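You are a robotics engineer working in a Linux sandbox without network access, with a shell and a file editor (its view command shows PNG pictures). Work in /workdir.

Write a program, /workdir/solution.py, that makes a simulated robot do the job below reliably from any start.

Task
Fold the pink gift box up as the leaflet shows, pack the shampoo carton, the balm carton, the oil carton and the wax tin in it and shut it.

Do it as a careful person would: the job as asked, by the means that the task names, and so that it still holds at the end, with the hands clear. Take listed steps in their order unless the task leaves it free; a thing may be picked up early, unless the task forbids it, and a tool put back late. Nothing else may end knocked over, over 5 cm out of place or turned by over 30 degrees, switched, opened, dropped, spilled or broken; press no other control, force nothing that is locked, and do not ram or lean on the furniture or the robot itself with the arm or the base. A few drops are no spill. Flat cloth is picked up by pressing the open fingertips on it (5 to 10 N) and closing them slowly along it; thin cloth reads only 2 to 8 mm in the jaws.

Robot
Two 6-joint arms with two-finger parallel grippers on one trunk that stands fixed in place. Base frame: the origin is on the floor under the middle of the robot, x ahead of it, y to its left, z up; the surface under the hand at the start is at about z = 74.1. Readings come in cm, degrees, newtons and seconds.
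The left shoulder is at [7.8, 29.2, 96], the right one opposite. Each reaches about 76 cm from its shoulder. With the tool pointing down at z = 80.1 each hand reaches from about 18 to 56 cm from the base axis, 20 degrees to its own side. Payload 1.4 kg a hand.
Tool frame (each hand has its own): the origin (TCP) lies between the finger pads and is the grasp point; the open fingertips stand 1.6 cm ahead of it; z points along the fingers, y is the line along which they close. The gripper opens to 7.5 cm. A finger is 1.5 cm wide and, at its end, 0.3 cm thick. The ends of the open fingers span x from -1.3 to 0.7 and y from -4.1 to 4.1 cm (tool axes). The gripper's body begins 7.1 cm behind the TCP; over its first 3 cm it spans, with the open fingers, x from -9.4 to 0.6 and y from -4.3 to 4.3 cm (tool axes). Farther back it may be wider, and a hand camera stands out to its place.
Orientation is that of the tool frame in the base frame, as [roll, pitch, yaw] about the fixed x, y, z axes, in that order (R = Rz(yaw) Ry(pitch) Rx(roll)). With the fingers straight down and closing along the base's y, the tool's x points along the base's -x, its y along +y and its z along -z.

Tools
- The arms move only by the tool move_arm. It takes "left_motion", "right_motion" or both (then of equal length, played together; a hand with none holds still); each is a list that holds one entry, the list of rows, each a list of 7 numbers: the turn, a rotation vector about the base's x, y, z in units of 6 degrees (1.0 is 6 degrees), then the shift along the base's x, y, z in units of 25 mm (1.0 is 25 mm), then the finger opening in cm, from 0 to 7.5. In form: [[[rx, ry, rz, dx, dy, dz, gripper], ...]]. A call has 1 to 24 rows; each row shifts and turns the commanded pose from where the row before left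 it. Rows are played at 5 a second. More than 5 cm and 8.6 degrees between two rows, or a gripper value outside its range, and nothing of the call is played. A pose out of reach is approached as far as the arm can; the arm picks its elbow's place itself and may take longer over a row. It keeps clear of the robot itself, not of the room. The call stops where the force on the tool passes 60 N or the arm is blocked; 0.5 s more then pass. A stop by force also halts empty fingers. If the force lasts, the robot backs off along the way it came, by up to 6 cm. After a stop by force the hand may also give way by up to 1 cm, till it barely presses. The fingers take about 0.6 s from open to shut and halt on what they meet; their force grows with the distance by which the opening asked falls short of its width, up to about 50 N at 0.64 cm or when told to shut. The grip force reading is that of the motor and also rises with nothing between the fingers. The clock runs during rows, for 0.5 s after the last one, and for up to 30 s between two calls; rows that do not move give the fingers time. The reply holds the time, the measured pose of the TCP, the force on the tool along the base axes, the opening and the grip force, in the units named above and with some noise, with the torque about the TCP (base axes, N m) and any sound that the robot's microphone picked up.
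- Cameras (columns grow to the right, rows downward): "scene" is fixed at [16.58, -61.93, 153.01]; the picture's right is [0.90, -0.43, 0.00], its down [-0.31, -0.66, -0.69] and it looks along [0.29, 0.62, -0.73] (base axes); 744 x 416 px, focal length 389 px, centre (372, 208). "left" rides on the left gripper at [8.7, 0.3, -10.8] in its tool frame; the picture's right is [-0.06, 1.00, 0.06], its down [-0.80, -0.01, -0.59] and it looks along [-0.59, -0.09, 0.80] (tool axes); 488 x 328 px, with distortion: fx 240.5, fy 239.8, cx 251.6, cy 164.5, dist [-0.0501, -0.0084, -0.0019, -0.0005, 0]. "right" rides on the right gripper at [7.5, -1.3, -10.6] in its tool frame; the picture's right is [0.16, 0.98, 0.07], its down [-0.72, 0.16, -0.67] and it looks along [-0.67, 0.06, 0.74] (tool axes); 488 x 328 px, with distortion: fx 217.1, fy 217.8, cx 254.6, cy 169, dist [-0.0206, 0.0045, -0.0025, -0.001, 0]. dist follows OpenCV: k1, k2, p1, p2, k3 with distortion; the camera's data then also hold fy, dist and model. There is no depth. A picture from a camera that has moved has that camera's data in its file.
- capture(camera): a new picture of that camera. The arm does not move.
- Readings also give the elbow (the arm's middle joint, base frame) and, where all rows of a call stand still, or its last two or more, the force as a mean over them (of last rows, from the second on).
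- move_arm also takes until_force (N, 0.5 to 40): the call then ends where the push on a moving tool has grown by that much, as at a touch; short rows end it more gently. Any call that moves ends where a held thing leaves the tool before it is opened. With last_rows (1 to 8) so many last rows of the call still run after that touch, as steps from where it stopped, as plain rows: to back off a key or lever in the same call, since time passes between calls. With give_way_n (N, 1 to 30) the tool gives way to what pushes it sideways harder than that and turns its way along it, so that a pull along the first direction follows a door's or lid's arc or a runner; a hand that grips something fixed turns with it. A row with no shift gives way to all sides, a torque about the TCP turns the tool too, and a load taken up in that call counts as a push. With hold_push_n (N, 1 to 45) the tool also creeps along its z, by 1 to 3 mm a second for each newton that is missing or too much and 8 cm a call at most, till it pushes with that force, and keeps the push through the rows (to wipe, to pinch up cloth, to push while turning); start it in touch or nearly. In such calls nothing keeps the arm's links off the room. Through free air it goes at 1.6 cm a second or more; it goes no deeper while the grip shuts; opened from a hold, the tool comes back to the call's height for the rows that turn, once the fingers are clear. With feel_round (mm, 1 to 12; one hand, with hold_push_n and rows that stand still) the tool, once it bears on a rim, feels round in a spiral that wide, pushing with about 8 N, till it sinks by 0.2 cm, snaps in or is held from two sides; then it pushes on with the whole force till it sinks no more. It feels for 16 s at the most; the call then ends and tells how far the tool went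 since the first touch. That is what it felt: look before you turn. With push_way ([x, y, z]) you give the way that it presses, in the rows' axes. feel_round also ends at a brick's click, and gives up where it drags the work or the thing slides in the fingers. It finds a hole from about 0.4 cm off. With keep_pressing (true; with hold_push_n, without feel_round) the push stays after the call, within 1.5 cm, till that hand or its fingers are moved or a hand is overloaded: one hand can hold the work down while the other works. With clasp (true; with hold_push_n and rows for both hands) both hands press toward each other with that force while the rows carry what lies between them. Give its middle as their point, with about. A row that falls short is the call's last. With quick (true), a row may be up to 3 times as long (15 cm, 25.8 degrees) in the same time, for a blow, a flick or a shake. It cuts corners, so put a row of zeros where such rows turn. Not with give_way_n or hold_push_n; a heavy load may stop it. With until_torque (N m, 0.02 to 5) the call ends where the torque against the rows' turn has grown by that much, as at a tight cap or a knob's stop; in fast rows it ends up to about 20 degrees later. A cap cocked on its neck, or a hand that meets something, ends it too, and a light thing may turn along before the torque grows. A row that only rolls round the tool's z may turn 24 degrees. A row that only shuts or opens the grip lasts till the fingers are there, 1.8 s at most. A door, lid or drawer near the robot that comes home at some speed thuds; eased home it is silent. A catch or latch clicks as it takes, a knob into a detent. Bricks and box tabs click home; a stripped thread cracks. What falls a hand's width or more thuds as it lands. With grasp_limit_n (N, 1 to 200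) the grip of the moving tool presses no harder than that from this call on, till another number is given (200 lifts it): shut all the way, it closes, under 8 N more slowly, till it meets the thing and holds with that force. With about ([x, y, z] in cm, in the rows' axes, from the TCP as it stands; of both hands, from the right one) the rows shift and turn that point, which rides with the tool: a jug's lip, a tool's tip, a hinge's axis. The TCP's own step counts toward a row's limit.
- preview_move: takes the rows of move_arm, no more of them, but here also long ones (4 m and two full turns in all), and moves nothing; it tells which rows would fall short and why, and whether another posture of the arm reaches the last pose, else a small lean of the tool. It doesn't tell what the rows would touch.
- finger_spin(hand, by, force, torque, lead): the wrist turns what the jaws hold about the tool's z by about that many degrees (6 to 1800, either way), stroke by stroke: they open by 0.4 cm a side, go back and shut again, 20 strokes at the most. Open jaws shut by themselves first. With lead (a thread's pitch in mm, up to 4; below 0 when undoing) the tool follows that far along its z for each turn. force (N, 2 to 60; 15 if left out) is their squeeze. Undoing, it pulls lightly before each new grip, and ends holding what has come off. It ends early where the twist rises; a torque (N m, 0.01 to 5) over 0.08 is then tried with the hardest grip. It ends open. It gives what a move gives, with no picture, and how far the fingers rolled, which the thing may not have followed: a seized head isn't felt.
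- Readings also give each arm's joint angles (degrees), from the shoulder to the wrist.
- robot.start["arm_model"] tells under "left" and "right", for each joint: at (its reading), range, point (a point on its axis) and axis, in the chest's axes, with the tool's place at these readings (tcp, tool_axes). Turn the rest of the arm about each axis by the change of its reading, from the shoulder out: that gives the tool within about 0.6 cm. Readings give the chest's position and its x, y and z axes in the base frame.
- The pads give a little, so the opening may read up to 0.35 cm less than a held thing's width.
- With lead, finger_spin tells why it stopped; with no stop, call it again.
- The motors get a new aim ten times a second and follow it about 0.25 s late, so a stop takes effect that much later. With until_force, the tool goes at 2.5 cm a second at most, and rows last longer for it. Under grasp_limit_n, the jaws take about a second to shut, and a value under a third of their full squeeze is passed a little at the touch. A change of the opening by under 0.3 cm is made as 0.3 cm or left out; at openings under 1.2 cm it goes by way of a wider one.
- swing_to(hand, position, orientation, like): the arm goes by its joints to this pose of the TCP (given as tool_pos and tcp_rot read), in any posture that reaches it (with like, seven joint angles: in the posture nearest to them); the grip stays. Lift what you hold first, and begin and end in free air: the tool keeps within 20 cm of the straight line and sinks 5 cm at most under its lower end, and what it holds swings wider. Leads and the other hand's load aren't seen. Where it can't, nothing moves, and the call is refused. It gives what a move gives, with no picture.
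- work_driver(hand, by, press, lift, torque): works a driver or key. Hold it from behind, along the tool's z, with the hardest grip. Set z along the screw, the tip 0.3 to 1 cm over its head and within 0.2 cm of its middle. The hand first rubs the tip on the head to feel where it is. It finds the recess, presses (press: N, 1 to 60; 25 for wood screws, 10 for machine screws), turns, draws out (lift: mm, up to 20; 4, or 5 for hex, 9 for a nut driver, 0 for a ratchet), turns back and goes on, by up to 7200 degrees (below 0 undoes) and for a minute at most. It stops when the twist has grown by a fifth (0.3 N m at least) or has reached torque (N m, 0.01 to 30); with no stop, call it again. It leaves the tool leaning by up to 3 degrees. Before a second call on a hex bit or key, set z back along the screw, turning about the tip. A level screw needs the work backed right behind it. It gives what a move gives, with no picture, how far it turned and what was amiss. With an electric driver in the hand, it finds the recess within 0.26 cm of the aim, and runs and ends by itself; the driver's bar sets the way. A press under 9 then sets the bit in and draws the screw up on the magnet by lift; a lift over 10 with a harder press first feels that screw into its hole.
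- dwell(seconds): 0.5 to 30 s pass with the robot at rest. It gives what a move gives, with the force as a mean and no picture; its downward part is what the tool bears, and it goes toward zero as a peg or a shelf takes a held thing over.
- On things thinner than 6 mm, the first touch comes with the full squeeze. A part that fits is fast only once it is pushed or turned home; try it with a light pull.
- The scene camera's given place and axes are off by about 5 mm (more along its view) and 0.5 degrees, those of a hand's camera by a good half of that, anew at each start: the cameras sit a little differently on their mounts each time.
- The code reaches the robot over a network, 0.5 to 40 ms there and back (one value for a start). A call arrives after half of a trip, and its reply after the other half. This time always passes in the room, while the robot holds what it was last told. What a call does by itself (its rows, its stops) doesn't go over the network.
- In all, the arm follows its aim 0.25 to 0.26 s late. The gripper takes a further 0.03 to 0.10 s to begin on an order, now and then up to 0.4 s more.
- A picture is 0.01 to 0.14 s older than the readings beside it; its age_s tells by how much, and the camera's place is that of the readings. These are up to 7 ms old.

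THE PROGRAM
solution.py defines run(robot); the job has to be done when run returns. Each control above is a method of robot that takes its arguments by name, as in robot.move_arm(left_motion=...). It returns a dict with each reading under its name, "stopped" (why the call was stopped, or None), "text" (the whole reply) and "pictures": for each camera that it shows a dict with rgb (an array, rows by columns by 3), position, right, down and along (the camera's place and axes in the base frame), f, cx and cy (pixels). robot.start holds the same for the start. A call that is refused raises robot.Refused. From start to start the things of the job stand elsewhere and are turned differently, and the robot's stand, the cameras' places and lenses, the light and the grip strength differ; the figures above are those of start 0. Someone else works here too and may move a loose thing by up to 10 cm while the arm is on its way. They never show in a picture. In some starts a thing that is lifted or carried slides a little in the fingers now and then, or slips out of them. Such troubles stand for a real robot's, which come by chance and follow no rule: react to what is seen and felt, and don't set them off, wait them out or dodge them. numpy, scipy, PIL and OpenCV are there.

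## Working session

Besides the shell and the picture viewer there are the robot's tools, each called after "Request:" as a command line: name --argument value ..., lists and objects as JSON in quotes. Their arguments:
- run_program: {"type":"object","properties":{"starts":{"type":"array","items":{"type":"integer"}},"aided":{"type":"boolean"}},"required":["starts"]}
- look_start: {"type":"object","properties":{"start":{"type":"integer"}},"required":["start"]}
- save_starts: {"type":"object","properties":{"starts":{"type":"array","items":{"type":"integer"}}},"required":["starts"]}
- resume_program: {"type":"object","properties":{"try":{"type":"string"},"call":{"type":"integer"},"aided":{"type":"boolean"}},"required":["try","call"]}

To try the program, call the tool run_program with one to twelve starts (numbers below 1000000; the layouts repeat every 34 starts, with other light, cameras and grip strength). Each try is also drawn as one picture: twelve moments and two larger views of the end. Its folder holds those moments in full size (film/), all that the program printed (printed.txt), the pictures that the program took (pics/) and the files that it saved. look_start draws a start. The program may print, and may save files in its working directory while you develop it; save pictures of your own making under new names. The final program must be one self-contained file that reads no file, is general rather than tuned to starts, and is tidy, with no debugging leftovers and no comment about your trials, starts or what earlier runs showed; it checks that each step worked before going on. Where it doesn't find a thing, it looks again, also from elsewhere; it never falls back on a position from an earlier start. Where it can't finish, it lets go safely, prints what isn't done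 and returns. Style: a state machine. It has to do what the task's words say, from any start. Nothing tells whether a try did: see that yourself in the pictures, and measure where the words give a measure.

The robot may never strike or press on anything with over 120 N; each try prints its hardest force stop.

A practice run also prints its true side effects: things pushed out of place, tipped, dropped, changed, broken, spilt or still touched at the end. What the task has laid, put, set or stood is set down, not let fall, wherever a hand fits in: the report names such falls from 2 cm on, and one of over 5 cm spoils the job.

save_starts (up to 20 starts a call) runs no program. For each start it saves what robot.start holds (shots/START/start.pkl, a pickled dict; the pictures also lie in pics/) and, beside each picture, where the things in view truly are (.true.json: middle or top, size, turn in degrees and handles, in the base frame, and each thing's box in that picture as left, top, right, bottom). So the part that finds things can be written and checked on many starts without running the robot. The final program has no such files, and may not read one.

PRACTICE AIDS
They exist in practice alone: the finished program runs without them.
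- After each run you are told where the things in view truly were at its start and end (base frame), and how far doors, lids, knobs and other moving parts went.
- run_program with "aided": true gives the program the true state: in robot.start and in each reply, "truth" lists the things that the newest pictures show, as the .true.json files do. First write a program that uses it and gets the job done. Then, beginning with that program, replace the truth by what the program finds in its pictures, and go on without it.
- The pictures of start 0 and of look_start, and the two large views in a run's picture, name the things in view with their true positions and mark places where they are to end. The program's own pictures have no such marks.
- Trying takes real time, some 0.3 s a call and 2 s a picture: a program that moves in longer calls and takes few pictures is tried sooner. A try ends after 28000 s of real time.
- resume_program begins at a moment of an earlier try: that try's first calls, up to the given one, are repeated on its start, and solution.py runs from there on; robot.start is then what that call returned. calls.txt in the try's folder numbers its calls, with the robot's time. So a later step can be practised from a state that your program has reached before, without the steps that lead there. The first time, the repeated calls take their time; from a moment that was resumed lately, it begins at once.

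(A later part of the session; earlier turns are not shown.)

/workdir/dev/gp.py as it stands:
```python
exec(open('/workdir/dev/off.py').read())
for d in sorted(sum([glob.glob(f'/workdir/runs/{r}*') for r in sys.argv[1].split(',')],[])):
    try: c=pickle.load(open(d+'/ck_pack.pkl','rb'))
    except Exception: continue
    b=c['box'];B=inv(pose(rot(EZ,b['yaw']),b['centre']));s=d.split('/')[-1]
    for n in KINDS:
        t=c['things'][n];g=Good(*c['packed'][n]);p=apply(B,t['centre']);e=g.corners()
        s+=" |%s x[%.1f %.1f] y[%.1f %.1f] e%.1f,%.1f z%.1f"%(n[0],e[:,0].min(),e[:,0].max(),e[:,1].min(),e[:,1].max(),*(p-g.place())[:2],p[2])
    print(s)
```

```bash
cd /workdir && cat src/f_pack.py src/i_run.py
```

```text
# ---------------------------------------------------------------- packing

BITE = 1.25   # how far below a good's top the fingertips reach


class Grasp(namedtuple("Grasp", "hand turn lean")):
    """A hand that closes across a good's width."""

    def step(self, good, opening, rise=0.0):
        R, point = rot(EZ, heading(good.T[:, 0]) + self.turn) @ DOWN @ rot(EY, -self.lean), np.array([-0.25, 0, 1.6])
        return Step(tool_at(R, good.place() + (good.size[2] - BITE + rise) * EZ, point),
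                    min(good.size[1] + opening, WIDE), point=point)


class Hook(namedtuple("Hook", "outward slant turn length")):
    """Shut fingers that reach over a good in this direction, to draw it so far the other way."""

    def step(self, good, drawn, pull=0.0):
        F, point = rot(EZ, self.outward), np.array([-0.4, 0, 1.6])
        beyond = ((good.corners() - good.place()) @ F[:, 0]).max() + 1.1 * np.tan(RAD * (self.slant + 16)) - drawn
        R = F @ rot(EY, -self.slant) @ rot(EZ, self.turn) @ DOWN
        return Step(tool_at(R, good.place() + F @ (beyond, 0, 1.2), point), 0.2, -pull * F[:, 0], point)


class Packer(Rig):
    """The ways of finding, fetching and stowing the goods."""

    def find_goods(self, views, names):
        """Takes for each good the find on which the views agree best."""
        world, eyes, poses = self.world, [self.world.eye(view) for view in views], self.world.poses()
        for name in names:
            masks = [cv2.dilate(view.tinted(KINDS[name][0]), np.ones((5, 5))) for view in views]
            best = (1.0, None)
            for good, score in itertools.chain(*[spot_good(*seen, name, poses, world.x[2]) for seen in zip(views, eyes)]):
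                for view, eye, mask in zip(views, eyes, masks):
                    px = view.project(eye, good.dots(0.8))[None]
                    score += 0.5 * np.mean(view.shows(px) * (2.0 * sample(mask, px) - 1))
                if self.inland(good.place()) > 0 and score > best[0]:
                    best = (score, good)
            world.goods.pop(name, None)
            if best[1]:
                world.goods[name] = best[1]

    def seek_goods(self, names, views=()):
        """Looks for these goods from where the hands are, then from elsewhere."""
        self.find_goods([*views, *self.look()], names)
        for (x, y, turn), hand in itertools.product(((32, 36, 0), (24, 44, 45), (22, 22, -20), (36, 12, -30)), HANDS):
            missing = [name for name in names if name not in self.world.goods]
            if missing:
                self.alone(hand, Step(pose(rot(EZ, turn * SIDE[hand]) @ DOWN, (x, y * SIDE[hand], self.world.x[2] + 21)), 3))
                self.find_goods(self.look(), missing)

    def sight(self, view, guess, resize=0.005):
        """The good as the view shows it near the guess, or None."""
        eye, poses = self.world.eye(view), self.world.poses()
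        hull = cv2.convexHull(np.float32(view.project(eye, guess.corners())))
        near = [blob for blob in blobs(view, guess.name) if cv2.intersectConvexConvex(hull, blob)[0] > 0.25 * cv2.contourArea(blob)]
        if near:
            good, overlap = fit_good(view, eye, cv2.convexHull(np.vstack(near))[:, 0], guess, poses, resize)
            if overlap > 0.55:
                return good
        return None

    def slot(self, good):
        """Where the good is let down in the box, and how it is then slid to make room for the next one."""
        length, width, _ = good.size
        packed = [self.world.packed[name].corners() for name in list(KINDS)[:list(KINDS).index(good.name)]]
        if not packed:
            x, y, turn, slide = width / 2 - 7.2, 0.2, 90, (0, 0)
        elif len(packed) == 1:
            left = packed[0][:, 0].max()
            x, y, turn = (left + 8.9) / 2, 6.8 - width / 2, 0
            slide = (min(left + 0.1, 7.1 - length) + length / 2 - x, 0.2)
        elif len(packed) == 2:
            back = packed[1][:, 1].min()
            x, y, turn = 7.0 - width / 2, (back - 7.35) / 2, 90
            slide = (0, back - length / 2 - 0.1 - y)
        else:
            x, y = (packed[0][:, 0].max() + packed[2][:, 0].min()) / 2, (packed[1][:, 1].min() - 6.5) / 2
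            turn, slide = 0, (0, 0)
        box = self.world.box()
        return good._replace(T=box @ pose(rot(EZ, turn), (x, y, BOARD))), box[:3, :2] @ slide

    def grasps(self, good, opening):
        """Ranked ways of holding the good where it is."""
        options = []
        for hand, turn, lean in itertools.product(HANDS, range(0, 360, 30 if good.name == TIN else 180), (0, 10, 20, 30, -10, -20)):
            grasp = Grasp(hand, turn, lean)
            options.append((0.0015 * lean ** 2, hand, [grasp.step(good, opening, rise) for rise in (0, 7.5)], grasp))
        return self.rank(options, self.standing(good.name), (), self.leeway(good))

    def leeway(self, good):
        """How far a hand may enter the leaflet's space, since the good lies free there."""
        return max(7 - self.off_leaflet(good.place()), 0)

    def draw_near(self, good):
        """Hooks the fingers behind a good that no hand can take, and draws it to where one can."""
        hand = "left" if good.place()[1] > 0 else "right"
        arm, blocks, options = self.arms[hand], self.standing(good.name) + panel_blocks(self.world.poses()), []
        outward = heading(good.place()[:2] - SHOULDER[hand][:2])
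        for veer, length in itertools.product(range(-80, 81, 20), range(3, 22, 3)):
            shift = -length * rot(EZ, outward + veer)[:, 0]
            swept = good.dots() + np.linspace(0, shift, 8)[:, None]
            gaps = np.min([block_distance(swept - 2 * EZ, *block).min(1) for block in blocks], 0)
            if gaps.min() > min(gaps[0] - 0.2, 1.5) and self.inland(swept[-1]).min() > 3:
                ease = self.best(self.grasps(good.moved(pose(p=0.85 * shift)), 2.4))[0]
                cost = min(0.1 * length + 0.01 * abs(veer) - ease, 16 - 0.4 * length * cos(veer))
                hooks = [Hook(outward + veer, slant, turn, length) for slant in (10, 25, 38, 50) for turn in (90, -90)]
                options += [(cost + 0.0008 * hook.slant ** 2, hand, [hook.step(good, -1).raised(6), hook.step(good, -1),
                                                                     hook.step(good, length)], hook) for hook in hooks]
        hook = self.best(self.rank(options, self.standing(good.name), (), self.leeway(good) + 2))[1]
        if hook is None:
            raise Setback(f"the {good.name} is out of reach")
        self.alone(hand, hook.step(good, -1))
        good = self.confirm(hand, good)
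        arm.settle(hook.step(good, -1))
        arm.go(hook.step(good, 0, 1), hook.step(good, hook.length, 1), speed=0.6, rest=1)
        arm.relax()
        self.world.goods[good.name] = good.moved(hook.step(good, hook.length).T @ inv(hook.step(good, 0).T))
        self.lift(hand)

    def confirm(self, hand, good):
        """The good as the hand over it sees it."""
        seen = self.sight(self.picture(hand), good, 0.04)
        if seen is None or norm(seen.place() - good.place()) > 3:
            raise Setback(f"the {good.name} is not where it was")
        return seen

    def pick(self, good, grasp):
        arm = self.arms[grasp.hand]
        opening = 2.4 if self.room(grasp.hand, [grasp.step(good, 2.4)], self.standing(good.name))[0] > 1 else 1.2
        self.alone(grasp.hand, grasp.step(good, opening))
        good = self.confirm(grasp.hand, good)
        arm.settle(grasp.step(good, opening, 3))
        good = self.world.goods[good.name] = self.confirm(grasp.hand, good)
        arm.settle(grasp.step(good, opening, BITE + 0.6))
        arm.go(grasp.step(good, opening), speed=0.4, rest=1)
        if arm.miss(grasp.step(good, opening))[2] > 0.6:
            raise Setback(f"the fingers do not pass the {good.name}")
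        arm.go(grasp.step(good, -1.2), rest=6, grasp_limit_n=9)
        if abs(arm.width - good.size[1]) > 0.7:
            raise Setback(f"the {good.name} is not in the jaws")
        arm.carry(good)
        del self.world.goods[good.name]
        self.lift(grasp.hand)

    def check_load(self, arm):
        """Looks at the box, and at how the good now sits in the jaws."""
        view = self.look([arm.hand])[0]
        seen = self.sight(view, arm.carried.moved(arm.place()))
        if arm.width < arm.carried.size[1] - 0.9:
            raise Setback(f"the {arm.carried.name} has slipped out")
        if seen:
            arm.carry(seen)

    def stow(self, grasp):
        """Sets the carried good down in its slot."""
        arm, world = self.arms[grasp.hand], self.world

        def above(rise):
            step = grasp.step(self.slot(arm.carried)[0], 0)
            held, slot = arm.carried.moved(step.T), self.slot(arm.carried)[0]
            return Step(pose(p=slot.place() - held.place() + rise * EZ) @ step.T, arm.grip, point=step.point)

        self.alone(arm.hand, above(0))
        for _ in range(3):
            for rise in (5.8, 3.0):
                self.check_load(arm)
                arm.settle(above(rise))
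            arm.go(above(1.2), speed=0.4, rest=1)
            if arm.miss(above(1.2))[2] < 0.5:
                break
            arm.go(above(5.8))
            world.loosen_box(0.5, 2)
            self.review(arm.hand)
        else:
            raise Setback(f"the {arm.carried.name} does not go into its place")
        slid = above(0.15)._replace(T=pose(p=self.slot(arm.carried)[1]) @ above(0.15).T)
        arm.go(above(0.5), slid.raised(0.3), slid.raised(-0.15)._replace(force=-2 * EZ), speed=0.3, rest=1)
        world.packed[arm.carried.name] = arm.carried.moved(inv(world.box()) @ slid.raised(-0.15).T)
        self.open_jaws(arm)
        world.loosen_box(0.5, 2)
        self.review(arm.hand)

    def open_jaws(self, arm):
        """Lets go of the good, feels just over it that it has not clung to a finger, and wipes it off if it has."""
        arm.carried, width = None, arm.width
        arm.relax()
        loose = arm.here()._replace(grip=min(width + 1, WIDE))
        tight = loose._replace(grip=width - 1)
        for press in (0, 4, 8):
            arm.go(loose._replace(force=-press * EZ), speed=0.4, rest=2, grasp_limit_n=200)
            arm.go(loose.raised(2.3), speed=0.5, rest=1)
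            arm.go(tight.raised(2.3), rest=4, grasp_limit_n=9)
            if arm.width < width - 0.5:
                break
            arm.go(tight, tight._replace(force=-4 * EZ), speed=0.4)
        arm.go(loose.raised(2.3), grasp_limit_n=200)
        self.lift(arm.hand)

    def review(self, hand):
        """Measures where the packed goods lie."""
        world, view = self.world, self.look([hand, "scene"])[0]
        for name, good in world.packed.items():
            seen = self.sight(view, good.moved(world.box()))
            if seen:
                world.packed[name] = seen.moved(inv(world.box()))

    def set_down(self, arm, blocks=()):
        """Lowers the carried good on a free spot of the table, away from these blocks too."""
        good, blocks, options = arm.carried, [*blocks, *self.standing(), *panel_blocks(self.world.poses())], []
        for x, y, turn in itertools.product(range(28, 53, 4), range(8, 53, 4), range(0, 360, 45)):
            lying = good._replace(T=pose(rot(EZ, turn), (x, y * SIDE[arm.hand], self.world.x[2])))
            gap = min(self.inland(lying.dots()).min(), *(block_distance(lying.dots(), *block).min() for block in blocks))
            step = Step(lying.T @ inv(good.T), arm.grip)
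            options.append((0.02 * y - min(gap, 5), arm.hand, [step, step.raised(7.5)], step))
        step = self.best(self.rank(options))[1]
        self.lift(arm.hand)
        self.alone(arm.hand, step)
        arm.go(step.raised(1), step._replace(force=-2 * EZ), speed=0.6, rest=1)
        self.open_jaws(arm)


# ---------------------------------------------------------------- the state machine

class State(enum.Enum):
    """The states in their order: what each is for, its step, and how often that may be tried."""
    SURVEY = ("find the blank", Job.survey, 3)
    SIDES = ("fold up the sides", Job.fold_sides, 10)
    EARS = ("turn in the ears", Job.fold_ears, 5)
    FRONT = ("roll the front wall over and click its tabs home", Job.fold_front, 8)
    BACK = ("fold up the back wall", Job.raise_back, 6)
    TUCKS = ("fold the wings and the flap", Job.fold_tucks, 8)
    PACK = ("pack the goods", Job.pack, 10)
    SHUT = ("shut the lid", Job.shut, 5)
    CLEAR = ("take the hands clear", Job.clear_up, 3)
    DONE = ("", None, 0)

    def __init__(self, purpose, step, tries):
        self.purpose, self.step, self.tries = purpose, step, tries

    def onward(self):
        """This state and those after it."""
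        return list(State)[list(State).index(self):]


RETREAT = {State.EARS: State.SIDES, State.SHUT: State.TUCKS}   # after a setback, what is checked again first


def attempt(job, step):
    """Takes a step, and tells whether it worked."""
    try:
        step(job)
        return True
    except (Setback, job.robot.Refused) as trouble:
        print("Setback:", trouble)
        return False


def work(job, state):
    failures = dict.fromkeys(State, 0)
    while state is not State.DONE and failures[state] < state.tries:
        if not attempt(job, state.step):
            failures[state] += 1
            any(attempt(job, Job.recover) for _ in range(3))
            if failures[state] < state.tries:
                state = RETREAT.get(state, state)
        elif state is State.CLEAR and not job.is_shut():
            state = State.SHUT
            failures[state] += 1
        else:
            state = state.onward()[1]
    return state


def run(robot):
    left = work(Job(robot), State.SURVEY).onward()[:-1]
    print("Not done: " + "; ".join(state.purpose for state in left) if left else "The box is folded, packed and shut.")
```

```bash
cd /workdir && sed -n 1,230p src/g_fold.py; cat src/b_blank.py
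```

```text
# ---------------------------------------------------------------- folding

OUTER, INNER = 1, -1


def fingertip(lean, across):
    """The lowest point of a fingertip when the hand leans so far toward its camera."""
    return np.array([0.475 * np.sign(lean) - 0.075, across, 1.6])


class Stance(namedtuple("Stance", "world hand crease along turn lean")):
    """A hand that closes across a crease. Places are given as x (out from the crease) and z (over the table)."""

    def frame(self):
        return self.world.box() @ crease_frame(self.crease)

    def point(self, finger, grip):
        return fingertip(self.lean, -np.sign(self.turn) * finger * grip / 2)

    def step(self, x, z, tilt, grip, finger=OUTER, force=(0, 0)):
        """A positive tilt raises the outer finger."""
        F, point = self.frame(), self.point(finger, grip)
        R = F[:3, :3] @ rot(EY, -tilt) @ rot(EZ, self.turn) @ DOWN @ rot(EY, -self.lean)
        return Step(tool_at(R, apply(F, (x, self.along, z)), point), grip, F[:3, :3] @ (force[0], 0, force[1]), point)

    def where(self, arm, finger=OUTER):
        return apply(inv(self.frame()) @ arm.place(), self.point(finger, arm.width))[::2]

    def as_aimed(self, arm):
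        """This stance, at that place along the crease where the arm aims now."""
        return self._replace(along=apply(inv(self.frame()) @ arm.aimed(), self.point(0, 0))[1])

    def polar(self, panel, y):
        """How far from the crease, and at which angle, this place on a panel's middle line now is."""
        x, _, z = apply(inv(self.frame()) @ self.world.poses()[panel], (0, y, MID))
        return np.hypot(x, z - MID), heading((x, z - MID))

    def astride(self, z, grip):
        """The fingertips at this height on either side of the standing wall."""
        return self.step(-0.35 if self.crease == "front" else 4 * cos(self.world.angle(self.crease)), z, 0, grip, 0)

    def pinch(self, x, tilt, width, press, squeeze=0.0):
        """The inner finger presses on the card at x, and the jaws are told to shut to less than this width."""
        return self.step(x, BOARD, tilt, width, INNER, (0, -press))._replace(grip=width - squeeze)

    def on_corner(self):
        """This stance, turned so that the outer fingertip's lowest corner is the first to meet the card's edge."""
        return self._replace(turn=self.turn - 5 * np.sign(self.turn * self.lean))

    def pin(self, x, tilt, width, press):
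        """A pinch that also draws the card a little inward."""
        return self.step(x, BOARD, tilt, width, INNER, (-0.1 * press, -press))

    def pry(self, arm, turn, inward, press):
        """A turn about the inner fingertip from where the hand is, which leaves no twist in the wrist."""
        F, T, point = self.frame()[:3, :3], arm.place(), self.point(INNER, arm.width)
        return Step(tool_at(rot(F[:, 1], -turn) @ T[:3, :3], apply(T, point), point), arm.grip, F @ (-inward, 0, -press), point)

    def bend(self, x, radius, angle, press):
        """A pinch whose outer fingertip is behind a flap at this angle, so far from its crease."""
        across = behind(radius, angle) - (x, BOARD)
        step = self.step(x, BOARD, heading(across), norm(across), INNER, (-np.interp(angle, (115, 150), (0, 0.3 * press)), -press))
        return step._replace(point=self.point(np.interp(angle, (110, 160), (-1, 0)), step.grip))

    def scoop(self, length, angle, push=0.0, overlap=1.8):
        """The slanted outer finger under the edge of a flap at this angle, and later behind it."""
        steep = max(angle, 65)
        x, z = behind(length, angle) - overlap * ray(steep)
        inward = -np.interp(steep - angle, (0, 25), (0, push))
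        return self.step(x, max(z, 0.1), -25, 3.0, force=(inward * cos(angle), inward * sin(angle)))

    def heave(self, length, angle, push=0.0):
        """The slanted, shut fingers under the lid or the back wall, and 2 cm past this place on it."""
        tilt = np.interp(angle, (5, 20, 48, 76), (-40, -62, -62, -40))
        steep = max(angle, 106 + tilt)
        x, z = behind(length, angle) - 2 * ray(steep)
        return self.step(x, max(z, 0.3), tilt, 0.2, INNER, (-push * sin(angle), push * cos(angle)))

    def nudge(self, x):
        """The shut fingertips over the sloping back wall, behind an ear."""
        return self.step(x, 3.3, 0, 0.2, INNER)

    def lower(self, angle, push=0.0, brace=0.0):
        """The inner finger on the lid, at this angle to the upright back wall; the outer one closes in behind the wall."""
        place = behind(5.6, 90 + angle) + (0, WALL)
        across = (np.interp(angle, (40, 64), (2.5, MID)), 3.8) - place
        return self.step(*place, max(heading(across), -40), min(norm(across), WIDE), INNER,
                         (-brace - push * cos(angle), -push * sin(angle)))

    def tuck(self, lid, flap, push=0.0, down=0.0):
        """From the front, the shut fingertips on the face of the lid's flap, when lid and flap are at these angles."""
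        T = self.world.poses(changes={"back": 88, "lid": lid + 2, "flap": flap})["flap"]
        x, _, z = apply(inv(self.frame()) @ T, PANELS["flap"].crease + (0, 2.8, -0.3))
        return self.step(x, z, -40, 0.2, INNER, (-push, -push * cos(lid) - down))

    def stop(self, x, z, down=0.0):
        """The shut fingertips before the front wall, slanted out of the lid's way."""
        return self.step(x, z, -32, 0.2, INNER, (0, -down))

    def flush(self, rise, down=0.0):
        """The outer fingertip over the rim, and the inner one over the shut lid."""
        return self.step(-0.4, TOP + rise, 0, 1.8, OUTER, (0, -down))

    def clamp(self, wall, tilt, grip, radius=WALL - 0.25, down=0.0):
        """The jaws over the inner wall and the rim, with their tips on the front wall when that is at this angle."""
        return self.step(*(radius * ray(wall) + (0, MID)), tilt, grip, 0, (0, -down))

    def sweep(self, wall, over, push=0.0, outside=0.0):
        """The inner fingertip low on the inner wall, at this angle to the front wall at that; the outer one trails."""
        x, z = WALL * ray(wall) + 0.66 * ray(wall + 62) + behind(1.0, wall + over)
        return self.step(x + outside, max(z, 4.3), -42, 4.6, INNER, (-push, 0))

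    def prop(self, wall):
        """The outer fingertip behind the front wall at this angle, and the inner one on the inner wall."""
        return self.step(*behind(3.1, wall), -42, 4.0)

    def roll(self, over, down):
        """The outer fingertip on the upright front wall, and the inner one on the inner wall at this angle to it."""
        outer = np.array([MID, np.interp(over, (90, 150), (2.7, 2.0))])
        across = outer - (-0.5, WALL + 0.3) - behind(3.3, 88 + over)
        return self.step(*outer, min(heading(across), 0), norm(across), OUTER, (-4, -down))

    def sleeve(self, z, grip, down=0.0, tilt=0):
        """The jaws over the upright front wall, down to this height. A tilt draws the inner wall downward."""
        slant = (WALL - z) * sin(0.7 * tilt)
        return self.step(MID + slant, z, tilt, max(grip, 1 + slant), OUTER, (0, -down))._replace(grip=grip)


def behind(radius, angle):
    """The place on the outer face of a flap at this angle, so far from its crease."""
    return np.array([radius * cos(angle) + MID * sin(angle), MID + radius * sin(angle) - MID * cos(angle)])


class Astride(namedtuple("Astride", "world hand ear turn skew lean")):
    """A hand astride a side wall at an ear. Places are given from the ear's crease: inward, and along the wall."""

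    def step(self, finger, inward, along, z, grip, tilt=0, force=(0, 0)):
        """That finger's leading corner at this place; a tilt lowers the outer finger."""
        box, signs = self.world.box(), -np.sign(PANELS[self.ear].crease) * (1, 1, 0)
        R = rot(EY, -signs[0] * tilt) @ rot(EZ, self.turn + self.skew) @ DOWN @ rot(EY, -self.lean)
        point = fingertip(0.5 - self.fin_leads(), -finger * np.sign(R[0, 1]) * signs[0] * grip / 2)
        place = signs * (inward - HALF_X, along - 7.82, 0) + z * EZ
        return Step(box @ tool_at(R, place, point), grip, box[:3, :3] @ (signs * (*force, 0)), point)

    def fin_leads(self):
        return int(self.turn * PANELS[self.ear].crease[1] < 0)

    def poke(self, angle, push=0.0):
        """The outer fingertip low behind the ear, where it does not tip the side wall."""
        inward, along = 4.4 * sin(angle), -4.4 * cos(angle)
        return self.step(OUTER, inward, along, 1.3, np.clip(2.8 - inward, 3.5, WIDE), 18,
                         (push * cos(angle), push * sin(angle)))

    def swing(self, angle, push=0.0, gap=1.0):
        """The inner finger behind the ear's top edge, and the other one clear of the wall or, with no gap, against it."""
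        outside = 0.1 + gap * (1.5 + WALL * cos(min(self.world.angle("side" + self.ear[-1]), 90)))
        lead = 2.5 * np.tan(RAD * (42 - self.lean if self.fin_leads() else self.lean))
        inward, along = 3.5 * sin(angle) - MID * cos(angle), -3.5 * cos(angle) - MID * sin(angle)
        return self.step(INNER, inward, along - lead, 2.2, inward + outside, 0, (push * cos(angle), push * sin(angle)))


class Hold(namedtuple("Hold", "world hand place turn lean grip")):
    """Fingertips that press the box to the table."""

    def step(self, force=(0, 0, 0)):
        box, point = self.world.box(), fingertip(self.lean, 0)
        R = box[:3, :3] @ rot(EZ, self.turn) @ DOWN @ rot(EY, -self.lean)
        return Step(tool_at(R, apply(box, self.place), point), self.grip, force, point)


def flap_length(name):
    outline = PANELS[name].outline
    return apply(inv(crease_frame(name)), np.column_stack([outline, np.zeros(len(outline))]))[:, 0].max()


class Folder(Packer):
    """The ways of bending the card."""

    slips = 0   # how often a flat flap's edge has slipped off the finger of late

    def crack_forces(self):
        """How hard to press on the card and to draw it, to lift a flat flap's edge."""
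        return ((33, 4), (38, 7), (43, 10), (48, 12))[min(self.slips, 3)]

    def count_slip(self, slipped):
        """After some slips the step is planned anew, for a posture that can press hard enough."""
        self.slips = self.slips + 1 if slipped else int(np.clip(self.slips - 1, 0, 3))
        if slipped and self.slips % 3 == 0:
            raise Setback("the card's edge slips off the finger")

    def stances(self, crease, alongs, leans=(-12, -3, 4, 12, 19, 26)):
        for hand, along, turn, lean in itertools.product(HANDS, alongs, (90, -90), leans):
            yield 0.02 * abs(lean - 4) + 0.06 * abs(along - alongs[0]), Stance(self.world, hand, crease, along, turn, lean)

    def holds(self, places, blocks=(), z=BOARD, grip=6.0, leans=(-20, -8, 3, 20, 35), force=22, margin=0.5):
        """Ranked ways of pressing on the box at these places, of which the first is liked best."""
        options, creases = [], np.array([PANELS[name].crease[1] for name in ("inner", "rim", "front", "back", "lid")])
        for hand, place, turn, lean in itertools.product(HANDS, places, range(0, 360, 30), leans):
            widest = 2 * (abs(creases - place[1]).min() - 0.9) / max(abs(cos(turn)), 0.1)   # a fingertip would catch in a crease
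            hold = Hold(self.world, hand, (*place, z), turn, lean, float(np.clip(widest, 0.3, grip)))
            options.append((0.05 * norm(np.subtract(place, places[0])) + 0.012 * abs(lean), hand,
                            [hold.step(-force * EZ), hold.step().raised(7.5 - z)], hold))
        return self.rank(options, [(T, low - margin, high + margin) for T, low, high in self.standing()] + list(blocks))

    def rim_holds(self, xs, force):
        """Ranked ways of pressing on the rolled front wall, with the fingertips lying across it."""
        holds = self.holds([(x, -7.75) for x in xs], z=TOP, grip=0.3, leans=(0,), force=force, margin=0)
        return [option for option in holds if abs(sin(option[4].turn)) > 0.4]

    def press(self, hold, force):
        arm = self.arms[hold.hand]
        arm.settle(hold.step().raised(1))
        if arm.miss(hold.step())[2] > 1.8:
            raise Setback("something is in the way of the holding hand")
        arm.go(hold.step(), hold.step(-force * EZ))
        self.world.loosen_box(0.3, 1)
        if arm.miss(hold.step())[2] > 0.9:
            raise Setback("the holding hand does not reach the card")

    def release(self, hold):
        arm = self.arms[hold.hand]
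        arm.relax()
        self.lift(hold.hand)
        self.world.loosen_box(0.8, 2)

    def take_hold(self, hold, hand, step, force):
        """One hand holds the box down, and the other waits over its first step."""
        self.travel(**{hold.hand: self.over(hold.step()), hand: self.over(step)})


# ---------------------------------------------------------------- the blank
# Its own frame has the origin on the table under the floor's middle, and y toward the lid.

BOARD = 0.29
MID = BOARD / 2
HALF_X, HALF_Y, WALL, LID = 9.16, 8.16, 4.72, 15.29
TOP = WALL + BOARD
Panel = namedtuple("Panel", "parent crease axis outline")


def blank_panels():
    def whole(half):
        return half + [(-x, y) for x, y in half[::-1]]

    panels = {
        "floor": (None, (0, 0), EX, whole([(HALF_X, -HALF_Y), (HALF_X, HALF_Y)])),
        "front": ("floor", (0, -HALF_Y), -EX, whole([(HALF_X, -12.88), (HALF_X, -HALF_Y)])),
        "rim": ("front", (0, -12.88), -EX, whole([(8.68, -13.54), (8.68, -12.88)])),
        "inner": ("rim", (0, -13.54), -EX, whole([(3.4, -17.95), (3.4, -18.18), (6.75, -18.18), (6.75, -17.95),
                                                  (8.68, -17.95), (8.68, -13.54)])),
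        "back": ("floor", (0, HALF_Y), EX, whole([(HALF_X, HALF_Y), (HALF_X, 12.87)])),
        "lid": ("back", (0, 12.87), EX, whole([(8.7, 12.87), (8.7, 28.16)])),
        "flap": ("lid", (0, 28.16), EX, whole([(8.2, 28.16), (7.0, 32.0)])),
    }
    for s, tag in ((1, "+"), (-1, "-")):
        for name, parent, crease, axis, outline in (
            ("side", "floor", (HALF_X, 0), -s * EY, [(HALF_X, -7.82), (13.9, -7.82), (13.9, 7.82), (HALF_X, 7.82)]),
            ("front ear", "side" + tag, (11.5, -7.82), -EX,
             [(9.36, -13.66), (12.55, -13.66), (13.72, -11.7), (13.72, -7.82), (9.36, -7.82)]),
            ("back ear", "side" + tag, (11.5, 7.82), EX,
             [(9.36, 7.82), (13.72, 7.82), (13.72, 11.3), (12.55, 13.1), (9.36, 13.1)]),
            ("wing", "lid", (8.7, 21.8), -s * EY,
             [(8.7, 13.5), (9.7, 13.85), (10.9, 15.0), (11.8, 16.3), (12.5, 17.7), (12.5, 26.0), (8.7, 27.45)]),
        ):
            panels[name + tag] = (parent, (s * crease[0], crease[1]), axis, [(s * x, y) for x, y in outline][::s])
    return {name: Panel(parent, np.array([*crease, MID]), axis, np.array(outline, float))
            for name, (parent, crease, axis, outline) in panels.items()}


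PANELS = blank_panels()
NAMES = list(PANELS)
SIDES = ("side+", "side-")
SLOTS = [np.array([(x, -7.78), (x, -7.26), (x + 3.65, -7.26), (x + 3.65, -7.78)]) for x in (-6.9, 3.25)]


def lineage(name):
    return [name] + lineage(PANELS[name].parent) if name else []


CARRIES = np.array([[a in lineage(b) for b in NAMES] for a in NAMES])


def cell(xy):
    return np.clip(np.rint((xy + (16, 20)) * 20), 0, (639, 1079)).astype(np.int32)


def blank_map():
    """Raster of the flat blank: each cell holds its panel's number, or -1."""
    raster = np.full((1080, 640), -1, np.int32)
    for i, name in enumerate(NAMES):
        cv2.fillPoly(raster, [cell(PANELS[name].outline)], i)
    return cv2.fillPoly(raster, [cell(slot) for slot in SLOTS], -1)


BLANK_MAP = blank_map()


def panel_at(xy):
    ij = cell(xy)
    return BLANK_MAP[ij[..., 1], ij[..., 0]]


def edge_samples(step=0.6):
    """Points along all panel edges: panel number, place, outward direction, and whether the edge is a cut one."""
    rows = []
    for i, name in enumerate(NAMES):
        for loop in [PANELS[name].outline] + (SLOTS if name == "floor" else []):
            for a, b in zip(loop, np.roll(loop, -1, 0)):
                n, out = int(round(norm(b - a) / step)), unit(b - a)[::-1] * (1, -1)
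                for k in range(n):
                    p = a + (b - a) * (k + 0.5) / n
                    rows.append((i, *p, MID, *out, 0, panel_at(p + 0.09 * out) < 0))
    rows = np.array(rows)
    return rows[:, 0].astype(int), rows[:, 1:4], rows[:, 4:7], rows[:, 7] > 0


EDGE_PANEL, EDGE_PLACE, EDGE_OUT, EDGE_CUT = edge_samples()


def folded(box, angles):
    """Pose of each panel, from flat coordinates to the base frame."""
    poses = {}
    for name, (parent, crease, axis, _) in PANELS.items():
        R = rot(axis, angles.get(name, 0.0))
        poses[name] = poses[parent] @ pose(R, crease - R @ crease) if parent else box
    return poses


def crease_frame(name):
    """In flat coordinates: the origin is under the crease, x points out along the flat panel, z up."""
    _, crease, axis, _ = PANELS[name]
    return pose(np.column_stack([np.cross(EZ, axis), -axis, EZ]), crease * (1, 1, 0))


def panel_blocks(poses):
    return [(T, np.append(PANELS[name].outline.min(0), 0), np.append(PANELS[name].outline.max(0), BOARD))
            for name, T in poses.items()]


def hits(poses, eye, targets):
    """For each panel and each ray from the eye through a target: how far along they meet (1 at the target)."""
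    T, numbers = np.array(list(poses.values())), [[NAMES.index(name)] for name in poses]
    start = np.einsum("pji,pj->pi", T[:, :3, :3], eye - T[:, :3, 3])[:, None]
    way = (targets - eye) @ T[:, :3, :3]
    face = MID + np.multiply.outer((0, MID), np.sign(start[..., 2] - MID))
    t = (face - start[..., 2]) / np.where(abs(way[..., 2]) < 1e-6, 1e-6, way[..., 2])
    hit = (t > 0) & (panel_at(start[..., :2] + t[..., None] * way[..., :2]) == numbers)
    return np.where(hit, t, np.inf).min(0)
```

```bash
cd /workdir && cat mk.py h.sh dev/sb.sh; ls dev; ls -d runs/* 2>/dev/null | tail -12; ls | head -50
```

```text
#!/usr/bin/env python3
import sys,glob,zlib,base64,py_compile,pickle
s="".join(open(f).read() for f in sorted(glob.glob('/workdir/src/[a-z]_*.py')))
if len(sys.argv)>1:
    s+=open('/workdir/dev/hook.py').read()+open('/workdir/dev/xl.py').read();ck=None
    if len(sys.argv)>2:
        d=glob.glob('/workdir/runs/%s*'%sys.argv[2]);d=min(d,key=len)
        ck=pickle.load(open(d+'/looks.pkl','rb'))[int(sys.argv[3])]['ck'] if sys.argv[3].isdigit() else open(d+'/ck_%s.pkl'%sys.argv[3],'rb').read()
        print(d.split('/')[-1],'call',pickle.loads(ck)['calls']);ck=base64.b64encode(zlib.compress(ck))
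    s+="CK = %r\nSTART = %r\n"%(ck,sys.argv[4] if len(sys.argv)>4 else "SURVEY")+open('/workdir/dev/%s.py'%sys.argv[1]).read()
open('/workdir/solution.py','w').write(s);py_compile.compile('/workdir/solution.py',doraise=True)
import os
if os.environ.get('U'): s=s.replace('Dev.until = None\n','Dev.until = %r\n'%os.environ['U']);open('/workdir/solution.py','w').write(s)
exec(compile(s,'solution.py','exec'),{'__name__':'x'})
#!/bin/bash
# h.sh RUN 'from-regex' N [skip]: N compact lines of full.txt from the first match on
awk "/$2/{f=1} f" $(ls -d /workdir/runs/${1}* | awk '{print length, $0}' | sort -n | head -1 | cut -d' ' -f2)/full.txt | sed 's/  */ /g; s/\[ /[/g; s/ \]/]/g; s/rim:80... inner:99...//; s/hand out of reach, approached as far as the arm can//' | head -$3 | tail -n +${4:-1} | cut -c1-135
#!/bin/bash
# sb.sh RUNNO : setbacks and end state per start
for d in /workdir/runs/${1}_start*; do echo "-- $(basename $d) $(tail -1 $d/full.txt | grep -o 'call [0-9]*\| lid=[0-9-]*\| flap=[0-9-]*\| w.=[0-9-]*\| back=[0-9-]*' | tr -d '\n') $(grep -c '^CK clear_up' $d/full.txt)"; grep "SETBACK\|Traceback\|Error" $d/full.txt | cut -c9-110 | uniq -c | sed 's/^ *//' | head -14; python3 /workdir/dev/gp.py $(basename $d) 2>&1 | tail -1 | sed 's/ e[-0-9.,]* / /g' | cut -d' ' -f2- | cut -c1-170; done
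brief.py
cal1.py
cal2.py
cal3.py
cal4.py
cal5.py
cam.py
cr.py
cs.py
ed.py
exp_lib.py
gp.py
hook.py
kin.py
lk.py
model.py
mont.py
off.py
old
pc.py
pl2.py
plans.py
q1.py
q2.py
q3.py
q4.py
q5.py
q6.py
sb.sh
sec.sh
seq.py
st.py
sum.py
sv.py
t2.py
t3.py
t4.py
t5.py
t6.py
t7.py
t8.py
tools.py
track0.py
ve.py
vs.py
vs2.py
vs3.py
vs4.py
vs5.py
x1.py
x2.py
x3.py
xl.py
runs/127_start2
runs/127_start35
runs/127_start36
runs/127_start39
runs/127_start40
runs/127_start48
runs/127_start6
runs/128_start35
runs/129_start35
runs/130_start6
runs/131_start35
runs/132_start6
__pycache__
b.sh
c.sh
dev
f.sh
g.sh
h.sh
mk.py
o.sh
pics
runs
shots
solution.py
src
start0
v
x.sh
y.sh
```

```bash
cd /workdir && cat dev/hook.py dev/xl.py dev/x1.py dev/x2.py; ls runs/132_start6 runs/132_start6/film
```

```text
# ======== dev hook
import pickle, base64, zlib, traceback, time
np.set_printoptions(suppress=True, linewidth=200, precision=2)
SHORT = {"left side":"side-","right side":"side+","left front ear":"front ear-","right front ear":"front ear+","left back ear":"back ear-","right back ear":"back ear+","front wall":"front","wall top":"rim","inner wall":"inner","back wall":"back","lid":"lid","left lid wing":"wing-","right lid wing":"wing+","lid flap":"flap"}
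AB = {n: n.replace("front ear", "fe").replace("back ear", "be").replace("side", "s").replace("wing", "w") for n in NAMES}
class Dev:
    ang = {}; box = None; things = {}; calls = 0; clock = 0; verbose = True; rig = None; looks = []; cheat = True; said = {}; keep = True; fine = ()
def P(*a, files=("out.txt", "full.txt")):
    for n in files:
        with open(n, "a") as f: f.write(" ".join(str(x) for x in a) + "\n")
def V(*a): P(*a, files=("full.txt",))
def dnote(r):
    for t in r.get("truth") or []:
        n = t["name"].replace("pink gift box ", "")
        if n in SHORT: Dev.ang[SHORT[n]] = t["now"]
        elif n == "pink gift box": Dev.box = t
        else: Dev.things[n] = t
    Dev.clock = r.get("clock", Dev.clock)
def differs(n, a):
    b = Dev.said.get(n, 0)
    if n != "box": return abs(a - b) >= 2
    return b == 0 or (abs(np.array(a.replace("t", "").split(","), float) - np.array(b.replace("t", "").split(","), float)) > (0.25, 0.25, 1.5, 1.5)).any()
def tstr(full=False):
    now = {AB[n]: int(round(a)) for n, a in Dev.ang.items()}
    if Dev.box: now["box"] = "%.1f,%.1f,%.0f,t%s" % (*Dev.box["centre"][:2], Dev.box["yaw"], Dev.box["tilt"])
    s = " ".join(f"{n}={a}" for n, a in now.items() if (a != 0 if full else differs(n, a)))
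    Dev.said.update({n: a for n, a in now.items() if full or differs(n, a)})
    return s
class Spy:
    def __init__(s, r): s._r = r; s.start = r.start; s.Refused = r.Refused; dnote(r.start)
    def __getattr__(s, n):
        def f(**kw):
            Dev.calls += 1
            r = getattr(s._r, n)(**kw); dnote(r)
            if n != "capture":
                for l in r["text"].split("\n"):
                    if not l.startswith(("clock", "left_", "right_", "chest")) and "joints allow" not in l and "stops so far" not in l: P("  >>", l[:200], *([r["left_ft_force"], r["right_ft_force"]] if l.startswith("stopped") else []))
            return r
        return f
_go = Arm.go
def go(self, *steps, **kw):
    try: _go(self, *steps, **kw)
    finally:
        if steps:
            B = inv(self.world.box()); s = steps[-1]; t = tstr()
            (P if Dev.verbose > (not t) else V)(f"  {self.hand[0]}", apply(B @ self.place(), s.point).round(1), "m", (B[:3, :3] @ self.miss(s)).round(1), "F", (B[:3, :3] @ -self.force).round().astype(int), "g%.1f/%.0f" % (self.width, self.squeeze), t, *["%.1f" % a for n, a in sorted(Dev.ang.items()) if AB[n] in Dev.fine])
Arm.go = go
_ra = Arm.realign
def ra(self):
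    d = self.read - self.command; _ra(self); P("  realign", self.hand, d.round(1), (self.read - self.command).round(1), self.adrift)
Arm.realign = ra
_look = Rig.look
def slim(v):
    return dict(camera=v.camera, T=v.T, pic=v.pic, free=np.packbits(v.free), read=v.read, bend=v.bend)
_vi = View.__init__
def vi(self, camera, picture, gains=1):
    _vi(self, camera, picture, gains); self.pic = dict(picture, gains=gains); self.pic["rgb"] = cv2.imencode(".png", np.asarray(picture["rgb"], np.uint8))[1]
View.__init__ = vi
def look(self, cameras=(*HANDS, "scene"), doubts=None, earlier=()):
    W = self.world; x0, P0 = W.x.copy(), W.P.copy()
    views = _look(self, cameras, doubts, earlier)
    if Dev.keep: Dev.looks.append(dict(views=[slim(v) for v in (*earlier, *views)], ck=pickle.dumps(snap(self)), x=x0, P=P0, x1=W.x.copy(), doubts=doubts, ang=dict(Dev.ang), box=Dev.box, things=dict(Dev.things), mounts=W.mounts, call=Dev.calls))
    hit, due = map(np.array, W.support(views, W.x, 1.5, False))
    bad = {n: (round(W.angle(n)), round(a)) for n, a in Dev.ang.items() if abs(W.angle(n) - a) > 5 + 12 * (a < 0) or n in "&".join(doubts or {}).split("&")}
    e = W.x[:4] - [*Dev.box["centre"][:2], Dev.box["foot_top_z"][0], Dev.box["yaw"]] if Dev.box else W.x[:4]
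    loud = bad or Dev.verbose > 1 or abs(e[:3]).max() > 2.5 or hit.sum() < 0.5 * due.sum()
    (P if loud else V)(f" look#{len(Dev.looks)-1} c{Dev.calls}", "".join(c[0] for c in cameras), "%.2f" % (hit.sum() / (due.sum() + 1)), e.round(1), " ".join(f"{AB[n]}:{a}/{b}" for n, (a, b) in bad.items()))
    if Dev.cheat:
        for n, (a, b) in bad.items():
            if abs(a - b) > 6: W.expect(n, b, 2)
    return views
Rig.look = look
def snap(rig):
    return dict(world={k: v for k, v in rig.world.__dict__.items() if k not in ("goods", "packed")}, goods={n: tuple(g) for n, g in rig.world.goods.items()}, packed={n: tuple(g) for n, g in rig.world.packed.items()},
             arms={h: {k: (v and tuple(v) if k == "carried" else v) for k, v in a.__dict__.items() if k not in ("robot", "world", "mate")} for h, a in rig.arms.items()},
             rig={k: v for k, v in rig.__dict__.items() if k not in ("robot", "world", "arms")}, ang=Dev.ang, box=Dev.box, things=Dev.things, calls=Dev.calls)
def checkpoint(rig, tag):
    pickle.dump(snap(rig), open(f"ck_{tag}.pkl", "wb")); P(f"CK {tag} c{Dev.calls} t={Dev.clock:.0f}", tstr(True))
def restore(cls, robot):
    d = pickle.loads(zlib.decompress(base64.b64decode(CK)))
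    rig = cls.__new__(cls); rig.chosen = []; rig.failed = []; rig.__dict__.update(d["rig"]); rig.robot = robot
    rig.world = World(None); rig.world.__dict__.update(d["world"]); rig.arms = {}
    rig.world.goods = {n: Good(*g) for n, g in d["goods"].items()}
    rig.world.packed = {n: Good(*g) for n, g in d.get("packed", {}).items()}
    for h in HANDS:
        a = rig.arms[h] = Arm.__new__(Arm); a.clicks = 0; a.adrift = True; a.angles = robot.start[h + "_joint angles"]; a.__dict__.update(d["arms"][h]); a.robot, a.world, a.carried = robot, rig.world, a.carried and Good(*a.carried)
    for h in HANDS: rig.arms[h].mate = rig.arms[OTHER[h]]
    if any(len(r) > 2 for r in rig.doubts.values()): rig.doubts = {}
    Dev.ang, Dev.box, Dev.things, Dev.calls = d["ang"], d["box"], d["things"], d["calls"]; tstr()
    return rig
def short(s): return None if s is None else " ".join(str(np.round(x, 1).tolist() if isinstance(x, (float, tuple)) else x) for x in s[1:])
def run(robot):
    try: main(Spy(robot))
    except Halt: pass
    except Exception: P(traceback.format_exc()[-900:])
    P(f"END call {Dev.calls} t={Dev.clock:.0f}", tstr(True))
    pickle.dump(Dev.looks, open("looks.pkl", "wb"))
_attempt = attempt
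class Halt(Exception): pass
Dev.until = None; Dev.fails = 0; Dev.maxfails = 99; Dev.ck = True
def attempt(job, step):
    t = time.process_time(); P("==", step.__name__)
    try: step(job); ok = True
    except (Setback, job.robot.Refused) as e: P("SETBACK", str(e)[:200], traceback.extract_tb(e.__traceback__)[-1].name, [f.name for f in traceback.extract_tb(e.__traceback__)[1:4]]); ok = False
    if ok and Dev.ck and step.__name__ != "recover": checkpoint(job, step.__name__)
    P("   cpu %.0f" % (time.process_time() - t))
    Dev.fails += not ok
    if Dev.fails > Dev.maxfails or (ok and step.__name__ == Dev.until): raise Halt
    return ok
def trace(cls, *names):
    for n in names:
        def f(self, *a, _f=getattr(cls, n), _n=n, **k):
            P(" ", _n, *[short(x) if isinstance(x, (Stance, Astride, Hold)) else x.name if isinstance(x, Good) else x.hand if isinstance(x, Arm) else np.round(x, 1) if isinstance(x, (float, np.ndarray)) else x for x in a]); return _f(self, *a, **k)
        setattr(cls, n, f)
trace(Folder, "drag", "slide", "crack", "ratchet", "poke_ear", "turn_ear", "scoop_front", "roll_front", "seat_front", "curl_front", "press_tabs", "raise_lid", "press", "bear_down")
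trace(Packer, "pick", "stow", "draw_near", "set_down"); trace(Job, "bend_flap", "spread")
def main(robot):
    Dev.cheat = False; Dev.verbose = 0; Dev.maxfails = 14; Dev.until = None
    work(restore(Job, robot) if CK else Job(robot), State[START])
def main(robot):
    Dev.cheat = False; Dev.verbose = 1; Dev.maxfails = 0; Dev.until = None
    work(restore(Job, robot) if CK else Job(robot), State[START])
runs/132_start6:
calls.txt
ck_pack.pkl
film
film.png
full.txt
looks.pkl
out.txt
pics
printed.txt
solution.py

runs/132_start6/film:
00_0s.png
01_106s.png
02_254s.png
03_498s.png
04_841s.png
05_1314s.png
06_1992s.png
07_2075s.png
08_2106s.png
09_2130s.png
10_2189s.png
11_2221s.png
```

```bash
cd /workdir && ./h.sh 132 'CK tuck_flap|CK swing_lid' 150 | tail -90
```

```text
(no output)
```

```bash
cd /workdir && ./h.sh 132 'bend_flap' 70; echo ------; ./h.sh 130 'bend_flap' 60
```

```text
 bend_flap left back 0 -90 35 right front 0 90 -12 66 1.5
 r [0.1 -8.4 11.3] m [0.1 -0. -0.1] F [1 1 0] g0.3/0 
 r [0.2 -8.2 11.5] m [0.2 0.1 0.1] F [-1 -1 1] g0.3/0 
 r [0.1 -8.3 11.6] m [0.1 0.1 0.2] F [0 -1 0] g0.3/0 
 look#11 c1664 r 0.80 [0. 0. -0.3 0.4] 
 r [-0.4 -8.8 9.9] m [-0.4 -0.3 -0.1] F [-1 0 0] g0.3/0 
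 r [-0.2 -8.6 9.8] m [-0.2 -0.1 -0.2] F [1 0 -1] g0.3/0 
 r [-0.1 -8.5 9.9] m [-0.1 -0. -0.1] F [-1 0 -1] g0.3/0 
 r [-0. -7.9 9.] m [-0. 0.1 0.1] F [0 3 -2] g0.3/0 back=88 lid=70 flap=69
 l [0. 3.3 7.4] m [-0. 0.2 0.1] F [1 0 0] g6.2/0 
 r [-0.1 -7.5 8.5] m [-0.1 0. 0.1] F [1 2 -1] g0.3/0 back=86 lid=73 flap=80
 l [0.1 3.4 7.3] m [0. 0.3 -0.] F [1 -1 -1] g6.2/1 
 r [0.3 -7. 8.1] m [0.3 0. 0.] F [-1 2 -2] g0.2/0 flap=93
 l [0.1 3.4 7.3] m [0.1 0.3 0.] F [1 -2 2] g6.2/1 
 r [0.2 -6.5 7.9] m [0.2 -0. -0.] F [1 4 -1] g0.2/0 flap=105
 l [0.1 3.4 7.3] m [0. 0.3 -0.] F [1 -3 0] g6.2/1 
 r [0.2 -6.5 7.9] m [0.2 0. -0.1] F [1 4 0] g0.2/0 
 l [0.1 3.4 7.3] m [0. 0.3 -0.] F [1 -3 -1] g6.2/1 
 look#12 c1680 lrs 0.82 [0.1 -0. -0.3 0.6] w-:102/96 flap:76/106
 r [0.2 -6.4 7.8] m [0.2 0.1 -0.2] F [0 3 -1] g0.2/0 
 l [0. 3.3 7.3] m [0. 0.2 0.] F [0 -2 0] g6.2/0 
 r [0.2 -6.4 7.8] m [0.2 0.1 -0.2] F [-1 4 -2] g0.2/0 
 l [0. 3.4 7.3] m [0. 0.3 0.] F [0 -2 0] g6.2/1 
 look#13 c1687 lrs 0.83 [0. -0. -0.3 0.5] w-:104/96 flap:103/106
 r [0.1 -6.6 6.8] m [0.1 -0. -0.2] F [0 3 -1] g0.2/0 
 l [0.1 3.3 7.2] m [0.1 0.3 0.3] F [1 -2 -2] g6.2/0 
 r [0.2 -6.6 5.9] m [0.1 0.1 -0.3] F [-1 1 -1] g0.2/0 lid=75
 l [0.2 3. 7.2] m [0.2 0.2 0.5] F [1 -2 -4] g6.2/0 lid=73
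 l [0.3 3. 7.2] m [0.2 0.2 0.6] F [0 -3 -4] g6.2/0 
 l [0.3 3. 7.2] m [0.2 0.1 0.6] F [0 -3 -6] g6.2/0 
 l [0.3 2.9 7.2] m [0.3 0.1 0.5] F [-1 -3 -5] g6.2/1 back=88
 l [0.3 2.9 7.1] m [0.3 0.1 0.5] F [-1 -1 -6] g6.2/0 
 r [0.2 -6.7 4.9] m [0.1 -0. -0.3] F [1 2 -1] g0.2/0 back=86 lid=77
 l [0.1 2.9 6.8] m [0.1 0.1 0.5] F [0 -4 -9] g6.2/1 back=88
 r [0.1 -9.7 6.7] m [0. -0.8 -1.] F [-1 2 3] g0.2/0 back=86 flap=58
 l [0.1 2.6 6.7] m [0.1 0. 1.2] F [4 -3 -14] g6.0/1 lid=80 flap=44
 r [0.1 -7.6 10.7] m [0. 0.1 0.2] F [1 3 0] g1.8/0 back=90 lid=85
 look#14 c1703 lrs 0.75 [0. -0.2 -0.3 -0.3] w-:104/96 lid:87/85 flap:90/44
 r [0. -7.7 7.9] m [0. 0.1 0.1] F [-2 -2 0] g1.8/0 
 r [0. -7.7 7.8] m [-0. 0.1 0.] F [1 0 0] g1.8/0 
 r [0.1 -7.7 5.5] m [0.1 0. 0.5] F [1 1 -12] g1.8/0 lid=89 flap=8
 l [-0.2 5.9 5.2] m [0.2 -0. 0.3] F [-3 1 3] g5.9/0 
 l [-0.1 6.1 10.5] m [0.1 0.2 0.3] F [0 0 1] g7.5/0 
 r [-1. -6.9 5.9] m [-0.1 -0.1 0.2] F [-3 -2 1] g1.8/0 lid=87 flap=22
 r [-0.9 -6.7 8.4] m [0.1 0.2 -0.1] F [0 0 0] g1.8/0 back=86 lid=81 flap=25
 look#15 c1713 lrs 0.67 [0.1 0. -0.3 -0.7] w-:104/96 back:89/86 lid:78/81 flap:90/25
SETBACK the lid does not stay shut shut ['shut']
 cpu 28
END call 1713 t=2221 be-=90 s-=89 w-=96 back=86 fe-=90 lid=81 inner=96 front=89 rim=84 flap=25 s+=89 w+=95 fe+=90 be+=90 box=38.8,-1.2,
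------
 bend_flap left back 0 -90 35 right front 0 90 -12 66 1.5
 r [0.1 -8.4 11.7] m [0.1 -0.1 0.1] F [0 0 0] g0.3/0 
 look#4 c1623 r 0.79 [0.1 -0.1 -0.3 -0.3] 
 r [-0.2 -8.6 10.] m [-0.2 -0.1 -0.1] F [0 0 -1] g0.3/0 
 r [-0.2 -8.6 10.] m [-0.2 -0.1 -0.2] F [1 0 0] g0.3/0 
 r [-0. -8.5 10.] m [-0. -0.1 -0.1] F [0 0 -1] g0.3/0 
 r [0. -7.9 9.3] m [0. 0. 0.3] F [1 0 0] g0.2/0 back=88 lid=69 flap=66
 l [0.1 3.2 7.4] m [0.2 0.1 0.1] F [0 -1 -1] g6.3/0 
 r [0. -7.5 8.7] m [0. 0. 0.3] F [-3 2 0] g0.2/0 back=86 lid=73 flap=76
 l [0.1 3.3 7.3] m [0.2 0.2 -0.] F [1 -2 0] g6.3/1 
 r [0.1 -7. 8.3] m [0.1 0. 0.2] F [1 4 -2] g0.2/0 lid=75 flap=90
 l [0.2 3.4 7.2] m [0.3 0.3 -0.1] F [0 -2 0] g6.3/1 
 r [0. -6.6 8.] m [0. -0.2 0.1] F [1 4 -2] g0.2/0 flap=103
 l [0.1 3.4 7.2] m [0.2 0.3 -0.1] F [2 -2 -2] g6.3/2 
 r [0. -6.6 8.] m [0. -0.1 0.1] F [1 5 -1] g0.2/0 
 l [0.1 3.4 7.2] m [0.3 0.3 -0.1] F [0 -4 -3] g6.3/1 
 look#5 c1639 lrs 0.85 [0.1 -0. -0.3 -0.1] w-:104/96 flap:106/104
 r [0.2 -6.5 8.] m [0. -0.1 -0.] F [2 4 -1] g0.2/0 
 l [0.1 3.5 7.2] m [0.3 0.4 -0.1] F [-3 -4 1] g6.3/2 
 r [0.2 -6.5 8.1] m [-0. -0. 0.] F [-1 4 0] g0.2/0 
 l [0.1 3.4 7.1] m [0.3 0.3 -0.1] F [0 -4 -2] g6.3/2 
 look#6 c1646 lrs 0.85 [0.1 -0. -0.3 -0.2] w-:105/96 flap:103/104
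 r [0.2 -6.5 7.2] m [-0. -0. 0.] F [0 4 -2] g0.2/0 lid=78 flap=109
 l [0. 3.3 6.8] m [0.3 0.3 -0.1] F [0 -3 -2] g6.3/1 
 r [0.3 -6.5 6.3] m [0.1 0.1 0.1] F [0 3 -1] g0.2/0 flap=111
 l [0. 3.1 6.8] m [0.3 0.2 0.2] F [1 -4 -2] g6.3/1 back=88 lid=76 flap=114
 r [0.5 -6.3 5.4] m [0.3 0.4 0.2] F [0 2 -2] g0.2/0 lid=78
 l [0.1 3.2 6.7] m [0.4 0.4 0.4] F [0 -3 -3] g6.0/0 
 l [0.1 3.1 6.7] m [0.4 0.4 0.4] F [-1 -1 -4] g6.0/0 
 l [0.1 3.1 6.7] m [0.4 0.4 0.4] F [2 -1 -5] g6.0/0 
 l [0.2 3.2 6.6] m [0.4 0.4 0.3] F [0 -1 -5] g6.0/1 back=86 lid=80
 l [0.2 3.1 6.5] m [0.4 0.4 0.2] F [-1 -1 -7] g6.0/1 lid=82
 r [0.3 -8.7 7.9] m [0.1 0.2 0.1] F [0 -1 1] g0.3/0 lid=87 flap=90
 l [-0.5 2.8 5.8] m [-0.2 0.2 0.3] F [1 -2 -10] g6.0/1 back=90 lid=83 flap=95
 r [-0. -7.7 10.9] m [-0.2 0. 0.4] F [1 1 -1] g1.8/0 
 look#7 c1662 lrs 0.88 [0.1 -0.1 -0.3 -0.7] w-:105/96 lid:86/83
 r [0.2 -7.6 8.4] m [0. 0.2 0.2] F [-1 1 0] g1.8/0 
 r [0.1 -7.8 8.] m [-0. -0. -0.3] F [0 -1 0] g1.8/0 
 r [0.2 -7.8 7.9] m [-0. -0. -0.3] F [-1 -2 0] g1.8/0 
 r [0.3 -7.7 6.6] m [0.2 0.1 1.6] F [-1 1 -17] g1.8/0 
 l [-0.3 5.8 5.] m [0.1 0.1 0.1] F [1 -1 2] g6.0/0 back=87 lid=87 flap=90
 l [-0.1 5.9 10.1] m [0.2 0.1 0.1] F [1 -1 0] g7.5/0 
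 r [-0.8 -6.7 7.1] m [-0.2 0.1 0.3] F [2 2 0] g1.8/0 
 r [-0.7 -6.6 9.8] m [0. 0.1 0.3] F [0 -1 -1] g1.8/0 
 look#8 c1673 lrs 0.86 [0.1 -0. -0.3 -0.5] w-:105/96 back:86/87 lid:87/87
SETBACK the lid does not stay shut shut ['shut']
 cpu 16
END call 1673 t=2150 be-=89 s-=89 w-=96 back=87 fe-=90 lid=87 inner=96 front=89 rim=83 flap=90 s+=89 w+=95 fe+=90 be+=90 box=39.2,-1.2,
```

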